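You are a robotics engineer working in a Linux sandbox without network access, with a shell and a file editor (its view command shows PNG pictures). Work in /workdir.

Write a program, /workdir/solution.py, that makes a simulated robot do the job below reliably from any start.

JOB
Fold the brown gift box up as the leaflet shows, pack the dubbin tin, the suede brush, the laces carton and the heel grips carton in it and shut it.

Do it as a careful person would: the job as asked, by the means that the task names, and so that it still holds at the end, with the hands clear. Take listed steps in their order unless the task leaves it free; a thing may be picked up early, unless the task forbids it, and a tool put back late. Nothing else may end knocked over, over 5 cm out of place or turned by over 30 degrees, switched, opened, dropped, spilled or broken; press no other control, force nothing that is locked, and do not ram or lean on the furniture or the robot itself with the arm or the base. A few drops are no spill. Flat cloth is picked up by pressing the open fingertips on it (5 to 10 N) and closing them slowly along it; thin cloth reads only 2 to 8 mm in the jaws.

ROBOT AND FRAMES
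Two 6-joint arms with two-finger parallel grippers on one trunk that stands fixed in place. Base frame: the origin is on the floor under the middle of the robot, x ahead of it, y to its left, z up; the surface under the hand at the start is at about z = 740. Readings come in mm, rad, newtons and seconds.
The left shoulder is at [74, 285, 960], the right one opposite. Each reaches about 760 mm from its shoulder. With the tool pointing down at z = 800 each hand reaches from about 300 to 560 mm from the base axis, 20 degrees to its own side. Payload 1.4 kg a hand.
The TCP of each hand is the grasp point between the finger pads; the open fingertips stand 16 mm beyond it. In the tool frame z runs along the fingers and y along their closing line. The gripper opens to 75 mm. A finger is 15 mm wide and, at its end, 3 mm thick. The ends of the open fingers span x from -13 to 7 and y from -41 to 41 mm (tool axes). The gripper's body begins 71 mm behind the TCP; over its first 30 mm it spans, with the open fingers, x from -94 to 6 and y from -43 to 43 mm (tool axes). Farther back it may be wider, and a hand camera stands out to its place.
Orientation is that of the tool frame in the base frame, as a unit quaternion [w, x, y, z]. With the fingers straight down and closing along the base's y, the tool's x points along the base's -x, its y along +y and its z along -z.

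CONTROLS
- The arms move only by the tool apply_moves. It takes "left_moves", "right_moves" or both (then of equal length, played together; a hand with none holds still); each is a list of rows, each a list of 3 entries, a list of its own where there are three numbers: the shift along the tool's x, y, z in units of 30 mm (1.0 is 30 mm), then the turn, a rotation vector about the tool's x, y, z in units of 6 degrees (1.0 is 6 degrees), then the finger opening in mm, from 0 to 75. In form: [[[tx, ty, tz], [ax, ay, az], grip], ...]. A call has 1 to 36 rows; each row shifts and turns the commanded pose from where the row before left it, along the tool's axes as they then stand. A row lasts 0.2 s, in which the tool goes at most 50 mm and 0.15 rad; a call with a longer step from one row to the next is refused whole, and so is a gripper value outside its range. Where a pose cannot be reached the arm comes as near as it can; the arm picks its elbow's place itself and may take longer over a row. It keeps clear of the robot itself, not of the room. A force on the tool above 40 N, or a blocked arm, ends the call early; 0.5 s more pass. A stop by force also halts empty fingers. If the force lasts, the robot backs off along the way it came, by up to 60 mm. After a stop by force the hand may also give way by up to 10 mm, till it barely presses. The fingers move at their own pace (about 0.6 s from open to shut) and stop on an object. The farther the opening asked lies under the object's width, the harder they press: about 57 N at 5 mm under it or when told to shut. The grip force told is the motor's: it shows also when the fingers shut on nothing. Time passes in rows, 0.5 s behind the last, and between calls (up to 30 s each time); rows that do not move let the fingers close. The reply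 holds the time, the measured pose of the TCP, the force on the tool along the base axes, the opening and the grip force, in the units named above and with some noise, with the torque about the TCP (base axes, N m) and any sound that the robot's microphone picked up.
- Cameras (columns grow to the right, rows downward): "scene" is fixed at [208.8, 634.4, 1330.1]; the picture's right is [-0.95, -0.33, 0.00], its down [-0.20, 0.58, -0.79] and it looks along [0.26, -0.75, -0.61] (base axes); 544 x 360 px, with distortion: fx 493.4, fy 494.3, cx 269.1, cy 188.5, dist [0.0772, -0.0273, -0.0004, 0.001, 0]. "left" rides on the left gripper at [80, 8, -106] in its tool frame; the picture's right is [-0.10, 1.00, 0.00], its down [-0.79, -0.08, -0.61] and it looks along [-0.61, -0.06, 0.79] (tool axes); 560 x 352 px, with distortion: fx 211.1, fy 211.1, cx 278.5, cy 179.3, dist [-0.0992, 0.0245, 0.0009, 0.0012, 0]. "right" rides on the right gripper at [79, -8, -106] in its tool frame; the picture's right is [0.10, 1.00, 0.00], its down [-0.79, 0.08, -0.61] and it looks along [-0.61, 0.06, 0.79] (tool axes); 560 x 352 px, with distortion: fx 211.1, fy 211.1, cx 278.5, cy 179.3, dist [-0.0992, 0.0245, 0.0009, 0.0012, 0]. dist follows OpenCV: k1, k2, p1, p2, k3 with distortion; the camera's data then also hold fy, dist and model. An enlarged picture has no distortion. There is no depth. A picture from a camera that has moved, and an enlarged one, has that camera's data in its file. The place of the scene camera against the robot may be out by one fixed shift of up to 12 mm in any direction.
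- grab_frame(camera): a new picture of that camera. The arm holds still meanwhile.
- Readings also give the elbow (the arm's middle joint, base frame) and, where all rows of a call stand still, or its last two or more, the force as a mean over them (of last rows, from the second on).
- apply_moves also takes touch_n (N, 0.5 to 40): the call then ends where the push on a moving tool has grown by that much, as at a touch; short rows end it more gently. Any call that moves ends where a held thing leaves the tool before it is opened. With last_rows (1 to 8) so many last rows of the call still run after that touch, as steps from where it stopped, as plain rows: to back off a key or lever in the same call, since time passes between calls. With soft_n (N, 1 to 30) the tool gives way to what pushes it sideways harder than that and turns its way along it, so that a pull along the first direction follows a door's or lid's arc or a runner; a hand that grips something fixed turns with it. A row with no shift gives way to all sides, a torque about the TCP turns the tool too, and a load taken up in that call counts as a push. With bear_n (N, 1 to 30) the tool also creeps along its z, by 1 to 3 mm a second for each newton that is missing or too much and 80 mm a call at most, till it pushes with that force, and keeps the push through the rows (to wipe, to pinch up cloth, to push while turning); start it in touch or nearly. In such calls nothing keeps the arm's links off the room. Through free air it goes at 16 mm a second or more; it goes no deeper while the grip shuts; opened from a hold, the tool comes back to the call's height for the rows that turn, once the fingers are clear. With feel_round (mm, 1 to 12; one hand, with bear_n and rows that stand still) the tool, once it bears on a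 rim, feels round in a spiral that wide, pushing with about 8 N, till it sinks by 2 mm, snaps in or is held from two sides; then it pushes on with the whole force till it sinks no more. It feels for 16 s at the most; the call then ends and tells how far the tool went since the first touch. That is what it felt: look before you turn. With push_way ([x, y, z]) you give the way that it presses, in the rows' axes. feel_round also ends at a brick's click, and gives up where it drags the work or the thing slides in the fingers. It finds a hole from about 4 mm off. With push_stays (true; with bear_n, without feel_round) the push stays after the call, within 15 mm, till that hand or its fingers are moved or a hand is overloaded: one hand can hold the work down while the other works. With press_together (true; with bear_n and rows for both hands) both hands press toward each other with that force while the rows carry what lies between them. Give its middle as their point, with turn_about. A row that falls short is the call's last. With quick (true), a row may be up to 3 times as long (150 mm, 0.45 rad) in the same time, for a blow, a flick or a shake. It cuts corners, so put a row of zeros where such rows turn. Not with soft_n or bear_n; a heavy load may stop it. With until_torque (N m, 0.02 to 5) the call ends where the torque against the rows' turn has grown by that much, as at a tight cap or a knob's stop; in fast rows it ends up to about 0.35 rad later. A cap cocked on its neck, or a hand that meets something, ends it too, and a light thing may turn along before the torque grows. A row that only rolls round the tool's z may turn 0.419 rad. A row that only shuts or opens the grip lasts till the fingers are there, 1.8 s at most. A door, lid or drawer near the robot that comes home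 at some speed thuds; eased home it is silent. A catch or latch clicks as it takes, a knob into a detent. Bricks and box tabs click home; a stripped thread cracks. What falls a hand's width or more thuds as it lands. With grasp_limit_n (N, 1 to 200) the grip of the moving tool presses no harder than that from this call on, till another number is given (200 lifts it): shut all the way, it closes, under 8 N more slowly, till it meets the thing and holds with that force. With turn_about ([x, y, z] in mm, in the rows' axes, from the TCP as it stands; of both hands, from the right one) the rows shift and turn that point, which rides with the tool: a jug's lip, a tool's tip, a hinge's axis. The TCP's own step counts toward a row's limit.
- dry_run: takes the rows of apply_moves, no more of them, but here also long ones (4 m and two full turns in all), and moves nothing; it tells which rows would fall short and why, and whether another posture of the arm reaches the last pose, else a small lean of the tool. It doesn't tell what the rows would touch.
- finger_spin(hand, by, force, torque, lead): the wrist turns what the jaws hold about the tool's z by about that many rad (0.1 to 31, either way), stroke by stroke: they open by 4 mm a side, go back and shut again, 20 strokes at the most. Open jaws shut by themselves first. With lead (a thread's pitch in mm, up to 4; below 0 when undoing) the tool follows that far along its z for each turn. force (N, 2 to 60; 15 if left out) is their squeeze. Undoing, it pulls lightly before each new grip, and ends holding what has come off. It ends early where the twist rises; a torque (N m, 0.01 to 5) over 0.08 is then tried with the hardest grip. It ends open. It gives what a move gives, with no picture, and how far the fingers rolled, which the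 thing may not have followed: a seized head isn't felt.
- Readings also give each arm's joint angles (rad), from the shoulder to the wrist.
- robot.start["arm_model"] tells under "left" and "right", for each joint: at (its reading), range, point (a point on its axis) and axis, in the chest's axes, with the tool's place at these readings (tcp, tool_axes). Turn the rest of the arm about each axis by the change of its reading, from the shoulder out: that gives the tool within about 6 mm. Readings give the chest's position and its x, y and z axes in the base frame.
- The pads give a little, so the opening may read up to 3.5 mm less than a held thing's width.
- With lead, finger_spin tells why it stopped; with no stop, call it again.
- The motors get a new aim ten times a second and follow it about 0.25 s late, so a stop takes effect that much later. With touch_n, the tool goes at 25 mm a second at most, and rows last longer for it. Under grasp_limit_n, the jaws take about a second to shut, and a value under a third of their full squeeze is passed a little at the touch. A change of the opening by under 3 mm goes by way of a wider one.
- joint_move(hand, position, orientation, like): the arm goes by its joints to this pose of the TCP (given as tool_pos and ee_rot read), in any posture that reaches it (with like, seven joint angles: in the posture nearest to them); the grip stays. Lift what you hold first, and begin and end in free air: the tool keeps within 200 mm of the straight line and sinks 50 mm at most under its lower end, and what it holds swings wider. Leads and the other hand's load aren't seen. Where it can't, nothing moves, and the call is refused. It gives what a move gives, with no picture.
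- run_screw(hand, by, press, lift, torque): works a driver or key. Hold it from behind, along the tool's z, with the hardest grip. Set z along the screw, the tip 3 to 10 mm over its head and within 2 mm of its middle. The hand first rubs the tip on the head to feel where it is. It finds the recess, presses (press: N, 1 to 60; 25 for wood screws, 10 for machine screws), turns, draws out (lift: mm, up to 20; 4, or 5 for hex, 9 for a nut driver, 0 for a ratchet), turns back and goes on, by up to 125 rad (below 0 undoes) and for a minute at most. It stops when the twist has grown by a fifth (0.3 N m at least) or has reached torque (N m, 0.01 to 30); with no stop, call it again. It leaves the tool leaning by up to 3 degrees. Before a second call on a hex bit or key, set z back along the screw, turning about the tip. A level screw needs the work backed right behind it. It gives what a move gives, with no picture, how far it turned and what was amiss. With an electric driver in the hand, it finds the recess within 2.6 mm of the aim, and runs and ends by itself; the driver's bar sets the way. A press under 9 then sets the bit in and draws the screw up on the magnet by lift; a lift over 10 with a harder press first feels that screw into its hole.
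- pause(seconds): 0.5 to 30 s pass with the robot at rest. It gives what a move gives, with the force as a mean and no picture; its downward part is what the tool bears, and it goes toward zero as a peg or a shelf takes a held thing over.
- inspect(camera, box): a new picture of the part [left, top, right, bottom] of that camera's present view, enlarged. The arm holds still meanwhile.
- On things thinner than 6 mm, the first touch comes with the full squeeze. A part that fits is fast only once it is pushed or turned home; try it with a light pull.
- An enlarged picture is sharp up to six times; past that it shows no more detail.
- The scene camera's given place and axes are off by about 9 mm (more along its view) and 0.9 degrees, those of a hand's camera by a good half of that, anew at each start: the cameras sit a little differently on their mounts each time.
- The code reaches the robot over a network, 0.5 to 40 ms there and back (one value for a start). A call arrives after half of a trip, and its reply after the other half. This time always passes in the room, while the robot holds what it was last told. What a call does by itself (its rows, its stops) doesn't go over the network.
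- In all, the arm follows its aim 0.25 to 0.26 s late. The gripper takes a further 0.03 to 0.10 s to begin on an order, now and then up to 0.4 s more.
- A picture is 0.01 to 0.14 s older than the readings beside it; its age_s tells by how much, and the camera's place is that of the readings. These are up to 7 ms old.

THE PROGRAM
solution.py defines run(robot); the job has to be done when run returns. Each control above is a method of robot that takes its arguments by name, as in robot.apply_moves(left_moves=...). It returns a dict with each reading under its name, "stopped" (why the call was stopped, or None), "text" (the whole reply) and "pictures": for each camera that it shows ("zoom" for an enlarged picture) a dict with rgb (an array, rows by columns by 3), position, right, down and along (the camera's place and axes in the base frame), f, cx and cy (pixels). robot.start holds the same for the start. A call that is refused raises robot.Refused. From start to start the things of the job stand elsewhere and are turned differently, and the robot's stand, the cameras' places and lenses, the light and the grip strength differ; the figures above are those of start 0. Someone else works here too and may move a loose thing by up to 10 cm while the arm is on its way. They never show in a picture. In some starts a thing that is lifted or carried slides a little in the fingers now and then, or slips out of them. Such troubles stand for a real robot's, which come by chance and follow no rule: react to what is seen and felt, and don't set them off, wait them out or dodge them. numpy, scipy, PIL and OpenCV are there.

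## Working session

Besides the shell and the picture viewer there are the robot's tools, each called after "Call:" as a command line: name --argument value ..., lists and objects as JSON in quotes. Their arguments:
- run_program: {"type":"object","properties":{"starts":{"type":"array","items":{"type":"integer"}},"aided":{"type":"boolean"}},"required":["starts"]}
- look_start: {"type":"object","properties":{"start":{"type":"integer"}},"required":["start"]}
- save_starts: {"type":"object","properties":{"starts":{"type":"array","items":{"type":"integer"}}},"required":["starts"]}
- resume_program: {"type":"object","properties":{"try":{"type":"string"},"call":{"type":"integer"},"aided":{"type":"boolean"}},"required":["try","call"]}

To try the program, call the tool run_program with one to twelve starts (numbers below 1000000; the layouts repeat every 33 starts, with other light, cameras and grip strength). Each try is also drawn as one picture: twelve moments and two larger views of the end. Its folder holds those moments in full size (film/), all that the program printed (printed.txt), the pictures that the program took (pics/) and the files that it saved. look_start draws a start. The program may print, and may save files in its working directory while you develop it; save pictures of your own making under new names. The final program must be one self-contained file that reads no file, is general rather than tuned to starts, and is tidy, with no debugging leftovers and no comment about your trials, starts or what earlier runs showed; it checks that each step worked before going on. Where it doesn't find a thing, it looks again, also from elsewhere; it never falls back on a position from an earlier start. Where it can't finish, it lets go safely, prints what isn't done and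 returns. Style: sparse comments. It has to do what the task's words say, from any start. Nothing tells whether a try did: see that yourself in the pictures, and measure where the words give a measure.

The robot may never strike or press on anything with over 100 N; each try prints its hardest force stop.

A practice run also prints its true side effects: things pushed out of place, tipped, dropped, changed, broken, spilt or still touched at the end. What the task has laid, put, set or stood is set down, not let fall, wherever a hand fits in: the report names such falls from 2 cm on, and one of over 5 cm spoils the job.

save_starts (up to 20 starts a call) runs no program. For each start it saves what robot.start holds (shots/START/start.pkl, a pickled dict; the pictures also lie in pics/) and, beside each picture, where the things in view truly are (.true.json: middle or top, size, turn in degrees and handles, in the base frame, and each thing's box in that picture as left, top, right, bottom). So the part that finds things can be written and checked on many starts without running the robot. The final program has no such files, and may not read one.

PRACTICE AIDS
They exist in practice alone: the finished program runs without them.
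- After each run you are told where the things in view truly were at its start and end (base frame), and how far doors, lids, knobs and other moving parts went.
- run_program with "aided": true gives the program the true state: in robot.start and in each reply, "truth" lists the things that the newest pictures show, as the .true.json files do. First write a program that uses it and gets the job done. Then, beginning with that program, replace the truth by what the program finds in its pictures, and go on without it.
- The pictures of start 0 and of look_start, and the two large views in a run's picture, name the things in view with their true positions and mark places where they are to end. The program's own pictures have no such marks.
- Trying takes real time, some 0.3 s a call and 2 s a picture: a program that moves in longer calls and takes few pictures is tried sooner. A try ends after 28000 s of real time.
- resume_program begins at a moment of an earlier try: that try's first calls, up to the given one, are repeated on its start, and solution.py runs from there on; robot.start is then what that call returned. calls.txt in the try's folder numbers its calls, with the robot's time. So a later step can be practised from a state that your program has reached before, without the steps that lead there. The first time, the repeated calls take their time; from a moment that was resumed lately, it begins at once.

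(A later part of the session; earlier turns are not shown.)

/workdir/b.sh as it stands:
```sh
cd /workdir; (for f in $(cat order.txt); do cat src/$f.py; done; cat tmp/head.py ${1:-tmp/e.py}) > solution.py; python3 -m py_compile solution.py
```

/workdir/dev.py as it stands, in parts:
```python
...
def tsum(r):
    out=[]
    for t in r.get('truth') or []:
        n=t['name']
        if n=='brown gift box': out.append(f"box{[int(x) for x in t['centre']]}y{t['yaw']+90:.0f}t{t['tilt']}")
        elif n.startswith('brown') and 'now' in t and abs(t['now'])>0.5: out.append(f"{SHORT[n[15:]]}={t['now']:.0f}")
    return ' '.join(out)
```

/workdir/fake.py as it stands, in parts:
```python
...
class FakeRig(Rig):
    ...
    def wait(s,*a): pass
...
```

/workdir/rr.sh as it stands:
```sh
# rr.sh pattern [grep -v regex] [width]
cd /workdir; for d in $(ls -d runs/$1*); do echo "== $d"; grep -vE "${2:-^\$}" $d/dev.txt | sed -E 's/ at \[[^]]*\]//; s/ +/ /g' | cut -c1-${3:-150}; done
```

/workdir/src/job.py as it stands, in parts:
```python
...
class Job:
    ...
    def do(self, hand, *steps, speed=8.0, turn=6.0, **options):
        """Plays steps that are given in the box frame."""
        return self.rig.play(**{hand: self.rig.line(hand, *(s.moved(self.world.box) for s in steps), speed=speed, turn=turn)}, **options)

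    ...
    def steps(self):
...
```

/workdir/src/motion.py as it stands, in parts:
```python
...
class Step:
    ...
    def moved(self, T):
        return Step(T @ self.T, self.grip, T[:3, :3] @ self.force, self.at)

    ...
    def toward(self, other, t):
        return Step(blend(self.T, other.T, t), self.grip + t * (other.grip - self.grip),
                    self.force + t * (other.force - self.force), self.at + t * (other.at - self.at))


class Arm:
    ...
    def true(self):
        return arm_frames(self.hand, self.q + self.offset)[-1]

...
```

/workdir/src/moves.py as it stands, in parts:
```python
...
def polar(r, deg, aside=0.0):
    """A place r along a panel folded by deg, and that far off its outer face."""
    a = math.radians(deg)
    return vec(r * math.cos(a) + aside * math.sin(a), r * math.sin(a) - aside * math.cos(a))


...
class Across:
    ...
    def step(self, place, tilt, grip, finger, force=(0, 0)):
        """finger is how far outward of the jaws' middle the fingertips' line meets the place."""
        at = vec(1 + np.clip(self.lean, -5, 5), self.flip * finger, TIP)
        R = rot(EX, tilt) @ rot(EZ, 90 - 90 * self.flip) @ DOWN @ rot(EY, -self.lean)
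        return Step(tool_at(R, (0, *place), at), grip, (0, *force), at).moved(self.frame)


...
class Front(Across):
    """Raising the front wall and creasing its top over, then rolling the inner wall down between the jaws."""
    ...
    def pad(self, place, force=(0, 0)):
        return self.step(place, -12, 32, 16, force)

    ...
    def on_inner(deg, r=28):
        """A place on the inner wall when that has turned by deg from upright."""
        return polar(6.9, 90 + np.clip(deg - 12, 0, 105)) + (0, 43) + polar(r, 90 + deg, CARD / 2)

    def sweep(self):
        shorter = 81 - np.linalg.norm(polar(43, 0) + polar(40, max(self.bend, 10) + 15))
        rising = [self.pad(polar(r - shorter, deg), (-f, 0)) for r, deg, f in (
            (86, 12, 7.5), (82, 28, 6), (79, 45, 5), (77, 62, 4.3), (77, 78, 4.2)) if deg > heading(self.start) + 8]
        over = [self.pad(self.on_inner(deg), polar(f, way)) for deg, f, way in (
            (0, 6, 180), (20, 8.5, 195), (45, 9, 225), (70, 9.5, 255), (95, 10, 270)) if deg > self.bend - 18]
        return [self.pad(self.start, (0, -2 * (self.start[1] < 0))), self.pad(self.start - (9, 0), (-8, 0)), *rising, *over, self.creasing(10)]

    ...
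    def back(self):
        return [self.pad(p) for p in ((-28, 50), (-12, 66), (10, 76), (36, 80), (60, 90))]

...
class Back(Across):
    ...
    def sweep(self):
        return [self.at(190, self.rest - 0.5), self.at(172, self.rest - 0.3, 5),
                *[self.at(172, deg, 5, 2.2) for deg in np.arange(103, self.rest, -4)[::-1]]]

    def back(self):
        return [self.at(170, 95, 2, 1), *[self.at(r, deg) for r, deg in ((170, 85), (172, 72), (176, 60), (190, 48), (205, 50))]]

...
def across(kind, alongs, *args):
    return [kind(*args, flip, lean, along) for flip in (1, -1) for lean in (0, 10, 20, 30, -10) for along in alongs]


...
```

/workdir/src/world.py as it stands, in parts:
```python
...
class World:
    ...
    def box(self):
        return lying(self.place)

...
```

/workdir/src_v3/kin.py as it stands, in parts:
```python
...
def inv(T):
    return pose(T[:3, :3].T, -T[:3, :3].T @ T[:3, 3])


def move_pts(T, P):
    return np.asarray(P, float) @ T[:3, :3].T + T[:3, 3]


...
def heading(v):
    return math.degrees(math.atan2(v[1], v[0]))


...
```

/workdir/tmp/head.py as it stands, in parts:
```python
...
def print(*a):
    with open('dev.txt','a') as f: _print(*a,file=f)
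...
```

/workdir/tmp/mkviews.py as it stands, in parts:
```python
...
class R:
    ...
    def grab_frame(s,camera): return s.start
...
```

```bash
cd /workdir && for s in 69 73 75 72; do echo == $s; awk '/CKPT fold-left-back-ear/{f=1} f' runs/077_start$s/dev.txt | sed -E 's/ +/ /g' | cut -c1-230 | head -22; done; cat dev.py | head -60
```

```text
== 69
CKPT fold-left-back-ear-in call 289
 cpu 36 real 822
way rim 12.8 left 1 10 [-110.5 -18. 1.5]
292 look left ok q=0.48 n=242 d[5, 1]+2 box[414, -65, 742]y259t0 iw=1 wt=1 fw=-1 Rfe=85 Lfe=70 Rs=82 Ls=83
 measure rim 0 -> 3 15.5 7.3
294 look left ok q=0.46 n=190 d[5, 1]+2 box[414, -65, 742]y259t0 iw=1 wt=1 fw=-1 Rfe=85 Lfe=70 Rs=82 Ls=83
 rest 0 foot 21 slant -2.0 span -0.1 outward -1.5 6.9
 most 49 w 31.6 shut 32.0
301 tipped at [-86.9 -17.7 -10.9] err [ 2.5 0.3 -13.9] F [-5.1 -5.2 23.1] w 31.6 0.2 box[414, -64, 742]y259t0 wt=1 Rfe=85 Lfe=70 Rs=82 Ls=83 Rbe=85
304 look left ok q=0.49 n=213 d[4, 1]+2 box[414, -64, 742]y259t0 wt=1 Rfe=85 Lfe=70 Rs=82 Ls=83
 measure rim 4 -> 0 17.8 12.0
306 look left ok q=0.45 n=222 d[3, 1]+2 box[414, -64, 742]y259t0 wt=1 Rfe=85 Lfe=70 Rs=82 Ls=83 Rbe=85
 rest 4 foot 21 slant -2.6 span -10.6 outward 2.9 6.8
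 most 48 w 42.6 shut 25.1
312 tipped at [-107.5 -19.3 -5.5] err [-10. -1.3 -8.5] F [-7. -3.5 24.4] w 42.6 10.3 box[415, -62, 742]y259t0 iw=31 wt=10 Rfe=85 Lfe=70 Rs=82 Ls=83 Rbe=85
316 look left ok q=0.48 n=210 d[2, 0]+2 !wt~12 !iw~0 box[415, -63, 742]y259t0 iw=13 wt=1 Rfe=85 Lfe=70 Rs=82
 measure rim 12 -> 12 19.7 15.8
way front left 6.4 {'flip': 1, 'lean': 0} [45. 0. 3.] [-0.6 0. -0.8]
318 look left ok q=0.50 n=245 d[2, 1]+1 !wt~11 !iw~0 box[415, -63, 742]y259t0 iw=13 wt=1 Lfe=70 Rfe=85 Rs=82
322 look left ok q=0.40 n=191 d[3, 1]+1 !wt~11 !iw~0 box[414, -63, 741]y259t0 iw=13 wt=1 Rbe=85 Lbe=79 Lfe=70 Rs=82 Rfe=85
329 swept at [-27.3 1.3 48.3] err [ 7.5 1.3 15.8] F [ 4.4 4.2 19.4] w 31.3 0.0 box[415, -63, 741]y259t0 iw=72 wt=19 fw=93 Rbe=85 Lbe=79 Lfe=102 Rfe=110 Rs=81 Ls=78
331 swept at [-28.9 1.3 45. ] err [ 9.8 1.3 12.5] F [ 3.4 -0.4 16.6] w 31.3 0.1 box[415, -63, 741]y259t0 iw=78 wt=19 fw=92 Rbe=85 Lbe=79 Lfe=101 Rfe=105 Ls=80 Rs=81
== 73
CKPT fold-left-back-ear-in call 282
 cpu 32 real 806
way rim 12.4 left 1 0 [-110.5 -18. 1.5]
285 look left ok q=0.42 n=248 d[2, 4]+1 !Rfe~88 box[405, -20, 742]y257t0 iw=1 wt=1 Rfe=84 Lfe=82 Rs=83 Ls=83
 measure rim 0 -> 0 10.6 5.1
287 look left ok q=0.40 n=205 d[2, 4]+2 box[405, -20, 742]y257t0 iw=1 wt=1 Rfe=84 Lfe=82 Rs=83 Ls=83
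 rest 0 foot 21 slant -2.0 span -0.2 outward -2.2 12.1
 most 49 w 49.1 shut 32.0
296 tipped at [-93.7 -16. -3.4] err [-4.3 2. -6.4] F [-2.8 -1.1 22.9] w 49.1 5.2 box[404, -24, 742]y257t0 iw=10 wt=32 Rfe=84 Lfe=82 Rs=83 Ls=83 Rbe=85
300 look left ok q=0.38 n=217 d[4, 6]+1 !Rfe~88 box[404, -25, 742]y257t0 wt=13 Rfe=84 Lfe=82 Rs=83 Ls=83
 measure rim 13 -> 9 11.7 9.1
way front left 5.0 {'flip': 1, 'lean': 0} [45. 0. 3.] [-0.6 0. -0.8]
302 look left ok q=0.43 n=247 d[4, 6]+1 !Rfe~88 box[404, -25, 742]y257t0 wt=13 Lfe=82 Rfe=84 Ls=83 Rs=83
306 look left ok q=0.37 n=185 d[4, 6]+1 !Rfe~88 box[404, -25, 741]y257t0 wt=13 Rbe=85 Lbe=76 Lfe=82 Rs=83 Rfe=84
313 swept at [-32.9 0.6 17.9] err [ 1.9 0.6 -14.6] F [2.4 0.3 7.3] w 31.9 0.0 box[404, -25, 741]y257t0 iw=86 wt=58 fw=90 Rbe=85 Lfe=93 Lbe=76 Rfe=93 Ls=86 Rs=86
 STOP 316 stopped in row 22 (left hand): the held thing left the tool; the commanded 
 STOP 318 stopped in row 5 (left hand): the held thing left the tool; the commanded p
 STOP 319 stopped in row 5 (right hand): the force on the tool passed its limit at 40
321 tuck at [-39.1 -3.3 0.2] err [ 3.4 -3.3 -6.3] F [-8.6 -7.4 22.4] w 32.6 49.4 box[405, -19, 741]y258t0 fw=87 iw=110 wt=27 Rbe=85 Lfe=89 Rfe=89 Lbe=76 Rs=86 Ls=87
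324 squeezed at [-57.9 -0.6 4.4] err [ 6.1 -0.6 -7.1] F [ 3.7 5.8 -0.3] w 31.5 50.5 box[405, -19, 741]y258t0 fw=87 iw=114 wt=24 Rbe=85 Lfe=89 Rfe=89 Lbe=76 Rs=87 Ls=87
 outcomes [(0.28, 270), (0.31, 260), (0.31, 256), (0.35, 199), (0.43, 179), (0.42, 190), (0.43, 179)]
327 look left ok q=0.42 n=190 d[2, 3]+1 !wt~61 !iw~30 box[405, -19, 742]y258t0 iw=65 wt=27 fw=50 Rbe=85 Lbe=76 Rfe=85 Lfe=83 Rs=83 Ls=84
== 75
CKPT fold-left-back-ear-in call 261
 cpu 31 real 744
way rim 14.2 left 1 0 [-110.5 0. 1.5]
264 look left ok q=0.45 n=198 d[3, 2]-0 box[421, 17, 742]y263t0 Lfe=82 Rfe=85 Ls=84 Rs=84 Lbe=83 Rbe=84
 measure rim 0 -> 0 7.2 0.3
266 look left ok q=0.39 n=152 d[3, 2]-0 box[421, 17, 742]y263t0 Lfe=82 Rfe=85 Ls=84 Rs=84 Lbe=83 Rbe=84
 rest 0 foot 21 slant -2.0 span 1.8 outward 0.3 6.7
 most 49 w 46.0 shut 32.0
275 tipped at [-93.3 2.8 -2.4] err [-3.9 2.8 -5.4] F [ 0.7 -1.3 21. ] w 46.0 0.0 box[421, 14, 742]y264t0 wt=14 Lfe=74 Rfe=85 Ls=84 Rs=84 Lbe=83 Rbe=84
279 look left ok q=0.45 n=179 d[3, 4]-1 !Lfe~83 box[421, 14, 742]y264t0 wt=14 Lfe=74 Rfe=85 Ls=84 Rs=84 Lbe=83
 measure rim 12 -> 9 10.1 6.1
way front left 8.9 {'flip': 1, 'lean': 0} [45. 0. 3.] [-0.6 0. -0.8]
281 look left ok q=0.43 n=225 d[3, 4]-1 !Lfe~83 box[421, 14, 742]y264t0 wt=14 Lfe=74 Rfe=85 Rs=84 Ls=84
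285 look left ok q=0.38 n=162 d[3, 4]-1 !Lfe~83 box[421, 14, 741]y264t0 wt=14 Rbe=84 Lbe=83 Lfe=74 Rs=84 Rfe=84 Ls=84
292 swept at [-32.9 5.5 29.8] err [ 1.8 5.5 -2.7] F [ 1.9 -1. 12.4] w 31.7 0.0 box[421, 14, 741]y264t0 iw=84 wt=43 fw=91 Rbe=84 Lfe=94 Lbe=83 Rfe=94 Ls=84 Rs=84
 STOP 296 stopped in row 11 (left hand): the force on the tool passed its limit at 40
298 tuck at [-38.3 3.2 -0.4] err [ 4.2 3.2 -6.9] F [-2.3 1.1 22.8] w 27.6 4.9 box[421, 15, 741]y264t0 iw=110 fw=89 wt=41 Lfe=89 Rbe=84 Rfe=89 Lbe=83 Rs=86 Ls=86
301 squeezed at [-63.2 5.1 3.7] err [ 0.8 5.1 -7.8] F [ 3.4 9.2 -2.4] w 9.0 39.3 box[421, 15, 741]y264t0 fw=91 iw=123 wt=56 Lfe=90 Rbe=84 Rfe=90 Lbe=83 Rs=87 Ls=87
303 dragged at [-64.4 4. -1.6] err [-0.4 4. -6.1] F [ 1. 1.5 26.3] w 9.1 11.9 box[421, 15, 741]y264t0 fw=91 iw=120 wt=59 Lfe=90 Rbe=84 Rfe=90 Lbe=83 Rs=88 Ls=88
 outcomes [(0.45, 166), (0.47, 166), (0.32, 214)]
307 look left ok q=0.47 n=166 d[2, 2]-0 !wt~51 !iw~61 box[421, 17, 741]y264t0 iw=71 wt=32 fw=52 Rbe=84 Lbe=83 Rfe=85 Lfe=83 Rs=84 Ls=84
way front left 7.5 {'flip': 1, 'lean': 10} [45. 0. 3.] [-0.6 0. -0.8]
== 72
CKPT fold-left-back-ear-in call 286
 cpu 28 real 785
way rim 13.8 left 1 0 [-110.5 -18. 1.5]
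289 look left ok q=0.40 n=250 d[9, 5]+1 !Rfe~91 box[419, 10, 742]y263t0 Rfe=84 Lfe=83 Rs=84 Ls=85 Rbe=85
 measure rim 0 -> 0 9.8 3.7
291 look left ok q=0.37 n=182 d[9, 5]+1 !Rfe~90 box[419, 10, 742]y263t0 Rfe=84 Lfe=83 Rs=84 Ls=85 Rbe=85
 rest 0 foot 21 slant -2.0 span 0.8 outward -2.4 9.7
 most 49 w 44.1 shut 32.0
300 tipped at [-102.7 -18.7 -3.8] err [-13.3 -0.7 -6.8] F [-4.4 -3.7 23.5] w 44.1 14.7 box[419, 10, 742]y263t0 iw=13 wt=29 Rfe=84 Lfe=82 Rs=84 Ls=85 Rbe=85 Lbe=83
304 look left ok q=0.35 n=203 d[8, 5]+1 !Rfe~90 box[419, 10, 742]y263t0 iw=-1 wt=9 Rfe=84 Lfe=82 Rs=84 Ls=85
 measure rim 13 -> 9 4.0 3.7
way front left 8.4 {'flip': 1, 'lean': 0} [45. 0. 3.] [-0.6 0. -0.8]
306 look left ok q=0.41 n=230 d[8, 5]+0 !Rfe~90 box[419, 10, 742]y263t0 iw=-1 wt=9 Rfe=84 Lfe=82 Rs=84 Ls=85
310 look left ok q=0.37 n=164 d[8, 6]+0 !Rfe~90 box[419, 10, 741]y263t0 iw=-1 wt=9 Rbe=85 Lbe=83 Lfe=82 Rs=84 Rfe=84 Ls=85
317 swept at [-34.3 -2.5 14.4] err [ 0.4 -2.5 -18.1] F [1.8 1. 5.9] w 31.6 0.0 box[419, 10, 741]y263t0 iw=51 wt=95 fw=88 Rbe=85 Lbe=83 Rfe=90 Lfe=90 Rs=90 Ls=90
 STOP 321 stopped in row 10 (left hand): the held thing left the tool; the commanded 
323 tuck at [-39.5 0.8 2.8] err [ 3. 0.8 -3.7] F [-5.7 -2.9 23.3] w 27.3 3.7 box[419, 11, 741]y263t0 iw=57 fw=90 wt=97 Lfe=90 Rbe=85 Rfe=90 Lbe=83 Rs=90 Ls=90
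326 squeezed at [-65.6 3.8 6.5] err [-1.6 3.8 -5. ] F [ 4.9 8. -0.7] w 8.6 49.8 box[419, 11, 741]y263t0 fw=90 iw=105 wt=75 Lfe=90 Rbe=85 Rfe=90 Lbe=83 Rs=89 Ls=89
328 dragged at [-66. 1.4 2.2] err [-2. 1.4 -2.3] F [ 0.4 0.8 26.9] w 9.0 13.0 box[419, 11, 741]y263t0 fw=90 iw=104 wt=77 Lfe=90 Rbe=85 Rfe=90 Lbe=83 Rs=89 Ls=89
 outcomes [(0.33, 219), (0.34, 188), (0.44, 211)]
332 look left ok q=0.44 n=211 d[7, 4]+0 !wt~84 box[419, 12, 741]y263t0 wt=79 iw=100 fw=89 Rbe=85 Lbe=83 Rfe=90 Lfe=90 Rs=89 Ls=89
way rim 9.0 left 1 10 [-67.5 0. 1.5]
"""Development harness: logs every call."""
import pickle, atexit, time
import numpy as np
np.set_printoptions(precision=1,suppress=True,linewidth=170)
class Logged:
    def __init__(s,robot):
        s.r=robot; s.start=robot.start; s.Refused=robot.Refused; s.log=[('start',{},robot.start,None)]; s.extra=None; s.n=0; s.n0=0; s.meta={}
    def __getattr__(s,name):
        f=getattr(s.r,name)
        def call(**kw):
            s.n+=1
            r=f(**kw)
            s.log.append((name,kw,r,s.extra() if s.extra else None)); return r
        return call
    def save(s): pickle.dump([('skip',{},{},None)]*s.n0+s.log,open('log.pkl','wb')); pickle.dump(s.meta,open('meta.pkl','wb'))
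def true_box(truth,pose,rot,EZ):
    b=[t for t in truth if t['name']=='brown gift box']
    if not b: return None
    b=b[0]
    return pose(rot(EZ,b['yaw']+90),(b['centre'][0],b['centre'][1],740))
SHORT={'left side':'Ls','right side':'Rs','left front ear':'Lfe','right front ear':'Rfe','left back ear':'Lbe','right back ear':'Rbe','front wall':'fw','wall top':'wt','inner wall':'iw','back wall':'bw','lid':'lid','lid flap':'flap','left lid wing':'Lw','right lid wing':'Rw'}
def tsum(r):
    out=[]
    for t in r.get('truth') or []:
        n=t['name']
        if n=='brown gift box': out.append(f"box{[int(x) for x in t['centre']]}y{t['yaw']+90:.0f}t{t['tilt']}")
        elif n.startswith('brown') and 'now' in t and abs(t['now'])>0.5: out.append(f"{SHORT[n[15:]]}={t['now']:.0f}")
    return ' '.join(out)
```

```bash
cd /workdir && cp -r src src_v4 && cp tmp/e.py tmp/e_all.py && cat > tmp/e_front.py <<'EOF'
R_IN=13
def sweep2(self):
    shorter = 81 - np.linalg.norm(polar(43, 0) + polar(40, max(self.bend, 10) + 15))
    rising = [self.pad(polar(r - shorter, deg), f) for r, deg, f in (
        (86, 12, (-7.5,0)), (82, 28, (-6,0)), (77, 45, (-5,0)), (71, 62, (-4.5,-1.5)), (52+R_IN, 76, (-4.5,-3))) if deg > heading(self.start) + 8]
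    over = [self.pad(self.on_inner(deg,R_IN), polar(f, way)) for deg, f, way in (
        (5, 6.5, 205), (18, 11, 220), (32, 15, 240), (50, 18, 255), (70, 20, 266), (95, 22, 272), (115, 22, 274)) if deg > self.bend - 18]
    return [self.pad(self.start, (0, -2 * (self.start[1] < 0))), self.pad(self.start - (9, 0), (-8, 0)), *rising, *over]
Front.sweep=sweep2
Front.pad=lambda self,place,force=(0,0): self.step(place,-12,40,20,force)
def probe(J,h,way,tag):
    a=J.rig.arm[h]; W=J.world; r=J.rig.robot.grab_frame(camera=h)
    t={x['name'][15:]:x.get('now') for x in r['truth']}
    F=inv(W.box@way.frame); p=move_pts(F@a.true(),a.goal.at)[1:]; g=move_pts(F@a.goal.T,a.goal.at)[1:]
    try:
        fw,wt,iw=t['front wall'],t['wall top'],t['inner wall']; c=polar(43,fw)+polar(6.9,fw+wt); rr=np.array([(p-c)@polar(1,fw+wt+iw),(p-c)@polar(1,fw+wt+iw-90)])
    except KeyError: rr=None
    print(J.robot.n,tag,'p',p,'e',p-g,'r',rr,'F',(F[:3,:3]@a.force)[1:],re.sub(r'.be=\S+ ?|box\S+ \S+ ','',tsum(r)))
def crease_front(self,hand,way):
    st=way.sweep()
    self.do(hand,*st[:5],speed=6); probe(self,hand,way,'rise')
    for k,s in enumerate(st[5:]):
        self.do(hand,s,speed=4); probe(self,hand,way,k)
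    self.rig.wait(8); probe(self,hand,way,'w')
    self.do(hand,*way.back(),speed=12); probe(self,hand,way,'back')
    raise RuntimeError('gave up')
Job.crease_front=crease_front
def stages(J): return J.steps()
EOF
sh b.sh tmp/e_front.py
```

```text
(no output)
```

Call:
resume_program --try "077_start75" --call 261 --aided true

```text
start 75: the program ran to its end; ended at 548 s after 55 calls; force stops 0; side effects: gift is still touched; picture: runs/078_start75/film.png
truly, at the start (base frame, mm): brown gift box middle [425.0, -47.0, 741.0], turned -100.0 degrees; dubbin tin middle [694.0, 100.0, 751.0], turned 32.0 degrees; brown gift box inside top [427.0, -48.0, 743.0], turned -100.0 degrees; suede brush middle [387.0, 214.0, 753.0], turned -109.0 degrees; laces carton middle [394.0, -270.0, 749.0], turned 88.0 degrees; heel grips carton middle [484.0, -351.0, 749.0], turned -156.0 degrees; brown gift box inner wall middle [289.0, -22.0, 741.0], turned to 0.0 degrees (shut 90.0, open 0.0); brown gift box left front ear middle [358.0, 90.0, 741.0], turned to -0.0 degrees (shut 90.0, open 0.0); brown gift box wall top middle [313.0, -27.0, 741.0], turned to -0.0 degrees (shut 90.0, open 0.0); brown gift box front wall middle [337.0, -31.0, 741.0], turned to -0.0 degrees (shut 90.0, open 0.0); brown gift box right front ear middle [313.0, -152.0, 741.0], turned to -0.0 degrees (shut 90.0, open 0.0); brown gift box left side middle [447.0, 74.0, 741.0], turned to 0.0 degrees (shut 90.0, open 0.0); brown gift box right side middle [403.0, -168.0, 741.0], turned to 0.0 degrees (shut 90.0, open 0.0); brown gift box right back ear middle [490.0, -184.0, 741.0], turned to 0.0 degrees (shut 90.0, open 0.0); brown gift box left back ear middle [535.0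, 58.0, 741.0], turned to 0.0 degrees (shut 90.0, open 0.0); brown gift box back wall middle [513.0, -63.0, 741.0], turned to -0.0 degrees (shut 90.0, open 0.0)
truly, at the end (base frame, mm): brown gift box middle [421.0, 15.0, 741.0], turned 174.0 degrees; dubbin tin middle [694.0, 100.0, 751.0], turned 32.0 degrees; brown gift box inside top [421.0, 13.0, 743.0], turned 174.0 degrees; suede brush middle [415.0, 238.0, 753.0], turned -180.0 degrees; laces carton middle [389.0, -358.0, 749.0], turned 0.0 degrees; heel grips carton middle [484.0, -351.0, 749.0], turned -156.0 degrees; brown gift box back wall middle [411.0, -74.0, 741.0], turned to 0.2 degrees (shut 90.0, open 0.0); brown gift box inner wall middle [429.0, 91.0, 795.0], turned to 31.6 degrees (shut 90.0, open 0.0); brown gift box wall top middle [431.0, 108.0, 778.0], turned to 57.7 degrees (shut 90.0, open 0.0); brown gift box right back ear middle [334.0, -43.0, 765.0], turned to 83.9 degrees (shut 90.0, open 0.0); brown gift box left back ear middle [492.0, -61.0, 765.0], turned to 82.6 degrees (shut 90.0, open 0.0); brown gift box front wall middle [430.0, 95.0, 758.0], turned to 50.8 degrees (shut 90.0, open 0.0); brown gift box right side middle [318.0, 26.0, 763.0], turned to 84.1 degrees (shut 90.0, open 0.0); brown gift box right front ear middle [352.0, 89.0, 766.0], turned to 84.9 degrees (shut 90.0, open 0.0); brown gift box left side middle [524.0, 3.0, 763.0], turned to 84.4 degrees (shut 90.0, open 0.0); brown gift box left front ear middle [505.0, 73.0, 766.0], turned to 82.6 degrees (shut 90.0, open 0.0)
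truly, parts that move: brown gift box inner wall turns from 90 (shut) to 0 (open) degrees: 0 at the start, -0.3 to 56.6 on the way, 31.6 at the end; brown gift box left front ear turns from 90 (shut) to 0 (open) degrees: -0 at the start, -14.1 to 139 on the way, 82.6 at the end; brown gift box wall top turns from 90 (shut) to 0 (open) degrees: -0 at the start, -0.4 to 98.7 on the way, 57.7 at the end; brown gift box front wall turns from 90 (shut) to 0 (open) degrees: -0 at the start, -1.7 to 91.2 on the way, 50.8 at the end; brown gift box right front ear turns from 90 (shut) to 0 (open) degrees: -0 at the start, -13.1 to 142.9 on the way, 84.9 at the end; brown gift box left side turns from 90 (shut) to 0 (open) degrees: 0 at the start, 0 to 141.1 on the way, 84.4 at the end; brown gift box right side turns from 90 (shut) to 0 (open) degrees: 0 at the start, 0 to 140.6 on the way, 84.1 at the end; brown gift box right back ear turns from 90 (shut) to 0 (open) degrees: 0 at the start, -13 to 142 on the way, 83.9 at the end
TROUBLE in roll-front-wall-over 313 RuntimeError('gave up')
```

```bash
cd /workdir && sh rr.sh 078 'look|measure' 200
```

```text
== runs/078_start75
resumed fold-left-back-ear-in 261
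way rim 14.2 left 1 0 [-110.5 0. 1.5]
 rest 0 foot 21 slant -2.0 span 1.1 outward -1.4 9.6
 most 49 w 51.9 shut 32.0
275 tipped err [-4. 1.5 -4. ] F [-3.5 -3.7 24.9] w 51.9 7.2 box[421, 15, 742]y263t0 iw=11 wt=35 Lfe=79 Rfe=85 Ls=84 Rs=84 Lbe=83 Rbe=84
way front left 8.9 {'flip': 1, 'lean': 0} [45. 0. 3.] [-0.6 0. -0.8]
291 rise p [46.4 53.7] e [-7.7 -0.5] r [29.4 -3.7] F [ 4.4 -2.9] 741]y264t0 iw=12 wt=38 fw=25 Lfe=75 Rfe=84 Rs=84 Ls=84
293 0 p [34.3 61.7] e [ 1.2 -0.6] r [29.2 -4.5] F [8.1 2.1] 741]y264t0 iw=11 wt=38 fw=36 Lfe=76 Rfe=84 Rs=84 Ls=82
295 1 p [17.5 65.8] e [1.9 3.2] r [30.9 -4.4] F [7.9 3.2] 741]y264t0 iw=11 wt=50 fw=45 Lfe=78 Rfe=84 Rs=84 Ls=81
297 2 p [-8.9 67.6] e [-9.3 4.7] r [33.3 -2.9] F [5.8 3.6] 741]y264t0 iw=11 wt=56 fw=64 Lfe=83 Rfe=85 Rs=84 Ls=79
299 3 p [-34.1 61.5] e [-30.7 -1.1] r [34. -0.6] F [4.9 3.7] 741]y264t0 iw=10 wt=56 fw=87 Lfe=96 Rfe=92 Rs=83 Ls=80
301 4 p [-41.2 51.3] e [-33.3 -10. ] r [34.4 0.4] F [3.8 7.8] 741]y264t0 iw=12 wt=67 fw=91 Lfe=103 Rfe=100 Ls=84 Rs=84
303 5 p [-38.7 31.6] e [-25.5 -26.4] r [32.8 3.9] F [1.2 8. ] 741]y264t0 iw=16 wt=98 fw=91 Lfe=94 Rfe=94 Ls=91 Rs=91
305 6 p [-29.7 21.2] e [-12.2 -31.4] r [30.3 3.7] F [ 0.6 10.3] 741]y264t0 iw=40 wt=99 fw=91 Lfe=93 Rfe=93 Ls=91 Rs=91
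307 7 p [-27.3 6.8] e [ -7.3 -37.4] r [40.4 3. ] F [-2.7 11.2] 741]y264t0 iw=56 wt=98 fw=90 Lfe=91 Rfe=92 Ls=91 Rs=91
309 8 p [-26.9 5.9] e [ -7.8 -31.4] r [41.2 2.3] F [-4.7 13.3] 741]y264t0 iw=56 wt=98 fw=90 Lfe=90 Rfe=90 Ls=91 Rs=91
311 w p [-27.2 3.1] e [ -8. -34.2] r [44.5 1.7] F [-5.8 12.7] 741]y264t0 iw=57 fw=88 wt=98 Lfe=90 Rfe=90 Ls=91 Rs=91
313 back p [60.6 84.4] e [ 0.6 -5.6] r [ 1.2 57. ] F [-2.2 -0.8] 741]y264t0 iw=32 wt=58 fw=51 Rs=84 Rfe=85 Ls=84 Lfe=83
314 box[421, 15, 741]y264t0 iw=32 wt=58 Rbe=84 Lbe=83 fw=51 Rs=84 Rfe=85 Ls=84 Lfe=83
315 box[421, 15, 741]y264t0 iw=32 wt=58 Rbe=84 Lbe=83 fw=51 Rs=84 Rfe=85 Ls=84 Lfe=83
316 box[421, 15, 741]y264t0 iw=32 wt=58 Rbe=84 Lbe=83 fw=51 Rs=84 Rfe=85 Ls=84 Lfe=83
```

```bash
cd /workdir && cat > tmp/e_front.py <<'EOF'
def probe(J,h,way,tag):
    a=J.rig.arm[h]; W=J.world; r=J.rig.robot.grab_frame(camera=h)
    t={x['name'][15:]:x.get('now') for x in r['truth']}
    F=inv(W.box@way.frame); p=move_pts(F@a.true(),a.goal.at)[1:]; g=move_pts(F@a.goal.T,a.goal.at)[1:]
    try:
        fw,wt,iw=t['front wall'],t['wall top'],t['inner wall']; c=polar(43,fw)+polar(6.9,fw+wt); rr=np.array([(p-c)@polar(1,fw+wt+iw),(p-c)@polar(1,fw+wt+iw-90)])
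    except KeyError: rr=None
    print(J.robot.n,tag,'p',p.round(),'e',(p-g).round(),'r',rr,'F',(F[:3,:3]@a.force)[1:].round(),' '.join(sorted(re.sub(r'.be=\S+ ?|box\[.*?\]\S+ ','',tsum(r)).split())))
def crease_front(self,hand,way):
    st=way.sweep()
    self.do(hand,*st[:4],speed=6); probe(self,hand,way,'rise')
    for k,s in enumerate(st[4:]):
        if k>2: self.do(hand,self.rig.arm[hand].goal.toward(s.moved(self.world.box),.5).moved(inv(self.world.box)),speed=4); probe(self,hand,way,k-.5)
        self.do(hand,s,speed=4); probe(self,hand,way,k)
    raise RuntimeError('gave up')
Job.crease_front=crease_front
_lm=lever_moves
def lever_moves(name): return across(Lever,(0,),name,45.9,23)
def stages(J): return J.steps()
EOF
sh b.sh tmp/e_front.py
```

```text
(no output)
```

Call:
resume_program --try "077_start75" --call 261 --aided true

```text
start 75: the program ran to its end; ended at 540 s after 63 calls; force stops 0; side effects: gift is still touched; gift inner is still touched; picture: runs/079_start75/film.png
truly, at the start (base frame, mm): brown gift box middle [425.0, -47.0, 741.0], turned -100.0 degrees; dubbin tin middle [694.0, 100.0, 751.0], turned 32.0 degrees; brown gift box inside top [427.0, -48.0, 743.0], turned -100.0 degrees; suede brush middle [387.0, 214.0, 753.0], turned -109.0 degrees; laces carton middle [394.0, -270.0, 749.0], turned 88.0 degrees; heel grips carton middle [484.0, -351.0, 749.0], turned -156.0 degrees; brown gift box inner wall middle [289.0, -22.0, 741.0], turned to 0.0 degrees (shut 90.0, open 0.0); brown gift box left front ear middle [358.0, 90.0, 741.0], turned to -0.0 degrees (shut 90.0, open 0.0); brown gift box wall top middle [313.0, -27.0, 741.0], turned to -0.0 degrees (shut 90.0, open 0.0); brown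 gift box front wall middle [337.0, -31.0, 741.0], turned to -0.0 degrees (shut 90.0, open 0.0); brown gift box right front ear middle [313.0, -152.0, 741.0], turned to -0.0 degrees (shut 90.0, open 0.0); brown gift box left side middle [447.0, 74.0, 741.0], turned to 0.0 degrees (shut 90.0, open 0.0); brown gift box right side middle [403.0, -168.0, 741.0], turned to 0.0 degrees (shut 90.0, open 0.0); brown gift box right back ear middle [490.0, -184.0, 741.0], turned to 0.0 degrees (shut 90.0, open 0.0); brown gift box left back ear middle [535.0, 58.0, 741.0], turned to 0.0 degrees (shut 90.0, open 0.0); brown gift box back wall middle [513.0, -63.0, 741.0], turned to -0.0 degrees (shut 90.0, open 0.0)
truly, at the end (base frame, mm): brown gift box middle [420.0, 19.0, 741.0], turned 174.0 degrees; dubbin tin middle [694.0, 100.0, 751.0], turned 32.0 degrees; brown gift box inside top [420.0, 18.0, 743.0], turned 174.0 degrees; suede brush middle [415.0, 238.0, 753.0], turned -180.0 degrees; laces carton middle [389.0, -358.0, 749.0], turned 0.0 degrees; heel grips carton middle [484.0, -351.0, 749.0], turned -156.0 degrees; brown gift box inner wall middle [425.0, 67.0, 768.0], turned to 43.1 degrees (shut 90.0, open 0.0); brown gift box back wall middle [410.0, -69.0, 741.0], turned to 0.2 degrees (shut 90.0, open 0.0); brown gift box wall top middle [427.0, 84.0, 784.0], turned to 97.5 degrees (shut 90.0, open 0.0); brown gift box front wall middle [427.0, 87.0, 763.0], turned to 88.4 degrees (shut 90.0, open 0.0); brown gift box right back ear middle [336.0, -38.0, 763.0], turned to 84.3 degrees (shut 90.0, open 0.0); brown gift box left back ear middle [489.0, -56.0, 763.0], turned to 83.0 degrees (shut 90.0, open 0.0); brown gift box right front ear middle [353.0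, 91.0, 763.0], turned to 90.3 degrees (shut 90.0, open 0.0); brown gift box left side middle [521.0, 8.0, 763.0], turned to 90.0 degrees (shut 90.0, open 0.0); brown gift box right side middle [319.0, 31.0, 763.0], turned to 90.0 degrees (shut 90.0, open 0.0); brown gift box lid middle [400.0, -153.0, 742.0], turned to -0.0 degrees (shut 90.0, open 0.0)
truly, parts that move: brown gift box inner wall turns from 90 (shut) to 0 (open) degrees: 0 at the start, -1.4 to 43.1 on the way, 43.1 at the end; brown gift box left front ear turns from 90 (shut) to 0 (open) degrees: -0 at the start, -0 to 101.2 on the way, 90.3 at the end; brown gift box wall top turns from 90 (shut) to 0 (open) degrees: -0 at the start, -0.4 to 97.5 on the way, 97.5 at the end; brown gift box front wall turns from 90 (shut) to 0 (open) degrees: -0 at the start, -0 to 91.7 on the way, 88.4 at the end; brown gift box right front ear turns from 90 (shut) to 0 (open) degrees: -0 at the start, -0 to 102.7 on the way, 90.3 at the end; brown gift box left side turns from 90 (shut) to 0 (open) degrees: 0 at the start, 0 to 90 on the way, 90 at the end; brown gift box right side turns from 90 (shut) to 0 (open) degrees: 0 at the start, 0 to 90 on the way, 90 at the end; brown gift box right back ear turns from 90 (shut) to 0 (open) degrees: 0 at the start, 0 to 84.4 on the way, 84.3 at the end
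TROUBLE in roll-front-wall-over 321 RuntimeError('gave up')
```

```bash
cd /workdir && sh rr.sh 079 'look|measure' 200
```

```text
== runs/079_start75
resumed fold-left-back-ear-in 261
way rim 6.9 left 1 10 [-110.5 0. 1.5]
 rest 0 foot 21 slant -2.0 span 2.1 outward 0.2 9.6
 most 37 w 64.2 shut 26.7
275 tipped err [-1.1 4.7 -0.6] F [-3. -3.1 26.6] w 64.2 9.1 box[421, 19, 742]y263t0 iw=15 wt=25 Lfe=82 Rfe=85 Ls=84 Lbe=83 Rbe=84
way front left 8.8 {'flip': 1, 'lean': 0} [45. 0. 3.] [-0.6 0. -0.8]
291 rise p [69. 39.] e [-3. 0.] r [32.9 -0.1] F [ 6. -3.] Lfe=82 Ls=84 Rfe=85 Rs=84 fw=13 iw=10 wt=24
293 0 p [53. 58.] e [-3. 2.] r [33.7 -2.2] F [ 5. -3.] Lfe=82 Ls=84 Rfe=85 Rs=84 fw=28 iw=11 wt=28
295 1 p [32. 72.] e [-4. 4.] r [34.3 -3.6] F [ 5. -2.] Lfe=82 Ls=84 Rfe=85 Rs=84 fw=46 iw=10 wt=28
297 2 p [ 9. 80.] e [-7. 5.] r [34.2 -2.9] F [6. 0.] Lfe=85 Ls=83 Rfe=86 fw=67 iw=8 wt=23
299 2.5 p [-2. 81.] e [-11. 5.] r [34.6 -2.9] F [ 6. -0.] Lfe=87 Ls=82 Rfe=87 fw=76 iw=7 wt=22
301 3 p [-14. 82.] e [-16. 4.] r [36.2 -2. ] F [ 5. -0.] Lfe=89 Ls=82 Rfe=89 fw=85 iw=6 wt=21
303 3.5 p [-24. 82.] e [-20. 5.] r [39.1 -2.3] F [6. 1.] Lfe=92 Ls=82 Rfe=92 fw=91 iw=6 wt=22
305 4 p [-29. 80.] e [-20. 3.] r [39.9 -2.5] F [8. 0.] Lfe=94 Ls=82 Rfe=94 fw=91 iw=9 wt=26
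307 4.5 p [-37. 74.] e [-21. 1.] r [40.8 -1.3] F [7. 3.] Lfe=100 Ls=82 Rfe=102 fw=92 iw=12 wt=36
309 5 p [-43. 66.] e [-21. -4.] r [40.9 -0.2] F [6. 4.] Lfe=101 Ls=82 Rfe=103 fw=92 iw=12 wt=49
311 5.5 p [-45. 59.] e [-18. -4.] r [40.3 0.6] F [5. 6.] Lfe=101 Ls=82 Rfe=103 fw=92 iw=12 wt=58
313 6 p [-45. 55.] e [-14. -2.] r [39.2 0.5] F [3. 9.] Lfe=101 Ls=82 Rfe=102 fw=92 iw=18 wt=58
315 6.5 p [-45. 44.] e [-12. -6.] r [38.1 2.1] F [-1. 11.] Lfe=100 Ls=85 Rfe=100 fw=91 iw=33 wt=62
317 7 p [-39. 25.] e [ -5. -18.] r [36.9 4.8] F [-1. 6.] Lfe=94 Ls=89 Rfe=94 fw=90 iw=42 wt=85
319 7.5 p [-35. 19.] e [ -2. -18.] r [37.4 4. ] F [-0. 7.] Lfe=91 Ls=90 Rfe=91 fw=88 iw=41 wt=95
321 8 p [-33. 16.] e [ -1. -15.] r [37.7 3.7] F [-2. 7.] Lfe=90 Ls=90 Rfe=90 fw=88 iw=43 wt=98
322 box[420, 19, 741]y264t0 iw=43 wt=98 fw=88 Rbe=84 Lbe=83 Lfe=90 Rfe=90 Ls=90
323 box[420, 19, 741]y264t0 iw=43 wt=98 fw=88 Rbe=84 Lbe=83 Lfe=90 Rfe=90 Ls=90
324 box[420, 19, 741]y264t0 iw=43 wt=98 fw=88 Rbe=84 Lbe=83 Rfe=90 Ls=90 Rs=90
```

```bash
cd /workdir && for s in 70; do echo == $s; awk '/CKPT fold-flap/{f=1} f' runs/077_start$s/dev.txt | sed -E 's/ +/ /g; s/ (.[fb]e|[LR]s|iw|wt|fw)=[-0-9]+//g' | cut -c1-200 | head -24; done; for s in 72 81; do echo == $s; grep -E "inside|lies|DROP" runs/077_start$s/dev.txt | tail -8| cut -c1-120;  awk '/CKPT pack-dubbin/{f=1} f' runs/077_start$s/dev.txt | sed -E 's/ +/ /g; s/ (.fe|[LR]s|iw|wt|fw)=[-0-9]+//g' | grep -v lies | cut -c1-210 | head -24; done
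```

```text
== 70
CKPT fold-flap-up call 661
 cpu 51 real 1629
way back right 5.9 {'flip': -1, 'lean': 0} [3. 0. 3.] [ 0.5 0. -0.8]
663 look right ok q=0.45 n=301 d[4, -5]-1 box[386, 20, 742]y263t0 flap=59 Rw=93 Lw=95
672 swept at [ 34.3 -6.3 151.1] err [ 9.4 -6.3 -17.1] F [ 7.6 -7.2 -2.6] w 59.7 0.0 box[385, 20, 741]y263t0 bw=4
676 look right ok q=0.33 n=189 d[6, -4]-1 !wt~89 !iw~89 !bw~54 box[385, 19, 741]y263t0 bw=4
 measure back 54 -> 9.0 26.3 9.3
TROUBLE 676 Trouble('the back wall has sprung back') ['fold_back2029']
677 trouble at [ 9.1 -4.5 66.3] err [ 6.1 -3.7 3.3] F [-0.3 -1.8 -4. ] w 0.0 39.0 box[385, 19, 741]y263t0 bw=4
way back right 5.8 {'flip': -1, 'lean': 10} [-12. 0. 3.] [ 0.4 0. -0.9]
683 look right ok q=0.47 n=314 d[7, -5]-1 !wt~88 !iw~89 box[385, 19, 741]y263t0 flap=59 Rw=93 lid=12
692 swept at [ 32.8 -46. 150.5] err [ 7.9 -6. -17.7] F [ 7. -5.7 -2. ] w 59.7 0.0 box[385, 19, 741]y263t0 bw=4
696 look right BAD q=0.31 n=192 d[7, -4]-1 !wt~88 !iw~89 !bw~48 box[385, 18, 741]y263t0 bw=5
search [(2, 0.31), (2, 0.31), (-4, 0.28), (-12, 0.25), (10, 0.33), (-8, 0.26)] [ 387.3 3. -100.1]
TROUBLE 696 Lost('the box does not look as it should') ['fold_back2027', 'look1679']
697 trouble at [-14.9 -0.3 60.9] err [-2.9 -0.3 -2.1] F [-1.8 -0.6 -3.8] w 0.0 39.4 box[385, 18, 741]y263t0 bw=5
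search [(8, 0.35), (-12, 0.26), (-19, 0.32), (19, 0.34), (6, 0.32), (7, 0.32), (-31, 0.28), (3, 0.34), (-2, 0.33), (2, 0.31)] [369.1 12.7 -98.4]
search [(23, 0.4), (-14, 0.23), (23, 0.38), (20, 0.39), (-26, 0.28), (-37, 0.27), (6, 0.35), (13, 0.39), (16, 0.38)] [386.9 5. -96.9]
search [(17, 0.34), (-26, 0.24), (-24, 0.27), (17, 0.35), (19, 0.35), (24, 0.36), (20, 0.36)] [383.4 5.4 -98.8]
search [(8, 0.34), (-2, 0.36), (-68, 0.17), (9, 0.34), (9, 0.34), (10, 0.34), (-8, 0.28), (-18, 0.29), (-4, 0.32), (10, 0.34)] [ 383.1 24.8 -100. ]
TROUBLE 719 Trouble('the box is not to be seen') ['recover2239', 'find_box1669']
720 trouble at [-168. 27.3 156.1] err [-6.6 -4. 2.1] F [ -1.5 -11.5 -2.7] w 74.5 0.1 box[385, 18, 741]y263t0 flap=59 Lw=95 lid=17
way back right 4.8 {'flip': -1, 'lean': -10} [-12. 40. 3.] [ 0.4 0. -0.9]
726 look right ok q=0.35 n=219 d[0, 2]-2 !wt~88 !iw~89 !lid~6 box[385, 18, 741]y263t0 flap=59 Rw=93 lid=17 Lw=95
== 72
   lies suede brush [-20.1  36.1  16. ] 89 0
   lies laces carton [ 31.7 -59.   12. ] -91 0
   lies heel grips carton [29.6 26.5 12. ] 91 0
   inside [(0.27, [-4.0, 5.0]), (0.06, [-35.0, -76.0])]
   lies dubbin tin [-13.5 -65.8  14. ] -14 0
   lies suede brush [-20.5  37.2  16. ] 89 0
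   lies laces carton [ 31.9 -58.   12. ] -91 0
   lies heel grips carton [30.2 26.4 12. ] 91 0
CKPT pack-dubbin-tin call 606
 cpu 40 real 1522
shut [(np.float64(6.7), -1, -10), (10.0, -1, 0)]
609 look left ok q=0.36 n=211 d[13, 7]-1 !wt~90 !iw~89 box[409, 7, 741]y264t0 flap=53 Lbe=84 Rw=93
616 look right BAD q=0.27 n=67 d[13, 7]-1 !wt~90 !iw~89 box[409, 7, 741]y264t0 flap=53 lid=-1 Rw=93
search [(1, 0.32), (-5, 0.26), (-1, 0.29), (1, 0.31), (-1, 0.29), (0, 0.3)] [422.2 13.9 -97.3]
TROUBLE 616 Lost('the box does not look as it should') ['shut2163', 'look1679']
617 trouble at [-75.3 -4.3 -0.7] err [-2.8 -4.3 -0.7] F [-3.3 3.8 13. ] w 0.0 17.6 box[409, 7, 741]y264t0 flap=53 lid=-1 Rw=93
search [(18, 0.37), (-8, 0.28), (15, 0.37), (17, 0.37), (-20, 0.29), (8, 0.34), (-1, 0.3), (17, 0.38), (4, 0.31)] [419.5 14.2 -97. ]
search [(37, 0.39), (-16, 0.29), (39, 0.4), (35, 0.38), (34, 0.38), (38, 0.39), (39, 0.4), (43, 0.42), (37, 0.4)] [415.5 1.5 -97.2]
shut [(np.float64(-2.1), -1, 30), (10.0, -1, 0)]
632 look left ok q=0.36 n=219 d[7, -3]-1 !wt~90 !iw~89 box[409, 7, 741]y264t0 flap=53 Rbe=84 Lbe=84 bw=41
639 look right BAD q=0.27 n=65 d[7, -1]-0 !wt~90 !iw~89 !lid~4 box[409, 5, 741]y263t0 flap=53 lid=-1 Rw=93 Lbe=84
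search [(0, 0.3), (1, 0.31), (-6, 0.26), (-2, 0.29), (-1, 0.29), (2, 0.31)] [522.3 49.3 -67.2]
TROUBLE 639 Lost('the box does not look as it should') ['shut2163', 'look1679']
640 trouble at [-72.8 1.1 -2.1] err [-0.3 1.1 -2.1] F [-3.9 -0.1 11.5] w 0.0 33.9 box[409, 5, 741]y263t0 flap=53 lid=-1 Rw=93 Lbe=84
search [(-3, 0.3), (7, 0.34), (-15, 0.24), (5, 0.33), (-21, 0.31), (-25, 0.28), (-30, 0.28), (-34, 0.31), (9, 0.34), (1, 0.32)] [410.7 0.1 -97.5]
search [(37, 0.39), (-15, 0.28), (-26, 0.25), (36, 0.39), (-28, 0.26), (35, 0.38), (38, 0.39)] [415.6 12.6 -96.8]
search [(17, 0.34), (-28, 0.25), (15, 0.34), (5, 0.35), (16, 0.35), (29, 0.37), (-33, 0.27), (18, 0.35), (26, 0.38)] [415.9 3. -97.3]
search [(27, 0.42), (-3, 0.29), (11, 0.33), (2, 0.31), (-53, 0.2), (15, 0.39), (22, 0.39), (27, 0.43)] [420.9 16.7 -96. ]
shut [(9.0, -1, -10), (10.0, -1, 0)]
665 look left ok q=0.38 n=229 d[12, 12]+1 !iw~89 box[409, 4, 741]y263t0 flap=53 Rw=93 Rbe=84 Lbe=84
671 look right BAD q=0.28 n=68 d[12, 12]+1 !iw~89 !lid~4 box[409, 4, 741]y263t0 flap=53 lid=-1 Lbe=84 bw=41 Rw=93
search [(3, 0.34), (-4, 0.25), (-2, 0.27), (-6, 0.23), (-1, 0.29), (3, 0.33)] [409.6 87.2 -95.3]
== 81
   lies suede brush [-15.3  48.1  16. ] -91 0
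   lies laces carton [ 40.6 -41.1  12. ] -91 0
   lies heel grips carton [36.8 45.4 12. ] -91 0
   inside [(0.24, [0.0, 3.0]), (0.05, [-23.0, -34.0])]
   lies dubbin tin [-11.8 -45.1  14. ] 171 0
   lies suede brush [-14.7  48.7  16. ] -92 0
   lies laces carton [ 41.  -39.6  12. ] -91 0
   lies heel grips carton [37.4 45.9 12. ] -91 0
CKPT pack-dubbin-tin call 685
 cpu 46 real 1711
shut [(9.0, -1, -10), (10.0, -1, 0)]
688 look left ok q=0.46 n=182 d[-4, 9]+2 !wt~90 !iw~89 box[432, 1, 741]y259t0 flap=60 Lbe=85 bw=46
692 look right ok q=0.40 n=62 d[-4, 9]+2 !wt~90 !iw~89 box[432, 1, 741]y259t0 flap=60 lid=7 bw=46
699 claw at [26.7 2.8 71. ] err [ 3.5 2.8 -3.4] F [ 5.7 -7. 8.9] w 63.1 0.5 box[432, 2, 741]y259t0 bw=91 lid=55 Lbe=90 Rbe=90 flap=60
702 look left ok q=0.42 n=105 d[-5, 7]+2 !iw~89 !Lbe~82 !Rbe~86 box[432, 2, 741]y259t0 bw=91 lid=66 Lbe=90 Rbe=90 flap=59 Lw=92 Rw=95
 measure flap 59 -> 60 8.2 5.4
708 landed at [-51.8 0.6 86.5] err [ 4.2 0.6 -5.8] F [-0.4 0. 3.8] w 0.0 8.5 box[433, 3, 741]y260t0 flap=59 bw=90 lid=70 Lbe=90 Rbe=90
710 bent at [-44.3 -0.9 79.8] err [ 4.6 -0.9 -0.3] F [-12.1 -0.7 8.1] w 0.0 8.7 box[432, 2, 742]y260t0 flap=59 bw=85 lid=77 Rbe=89 Lbe=89
712 lowered at [-49.2 -1. 55. ] err [ 5.6 -1. 3.7] F [-10.5 0.9 7.2] w 0.0 8.3 box[432, 1, 741]y260t0 flap=42 bw=86 lid=88 Rbe=89 Lbe=89
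714 off at [-81.9 -2. 83.8] err [ 3.7 -2. -1.8] F [ 0.5 -0.6 -3.6] w 0.0 8.9 box[432, -1, 741]y260t0 bw=91 lid=85 flap=33 Rbe=92 Lbe=92 Rw=93
717 look left ok q=0.35 n=101 d[-5, 12]+2 !wt~89 !iw~89 !bw~88 !lid~93 !flap~85 !Lbe~82 box[433, 0, 741]y260t0 flap=39 lid=66 bw=82 Rbe=89 Lbe=89 Rw=93
 measure lid 93 -> 93.0 2.5 3.4
CKPT shut-lid call 718
 cpu 47 real 1808
END box[433, 2, 741]y261t0 Rw=93 lid=51 Rbe=86
```

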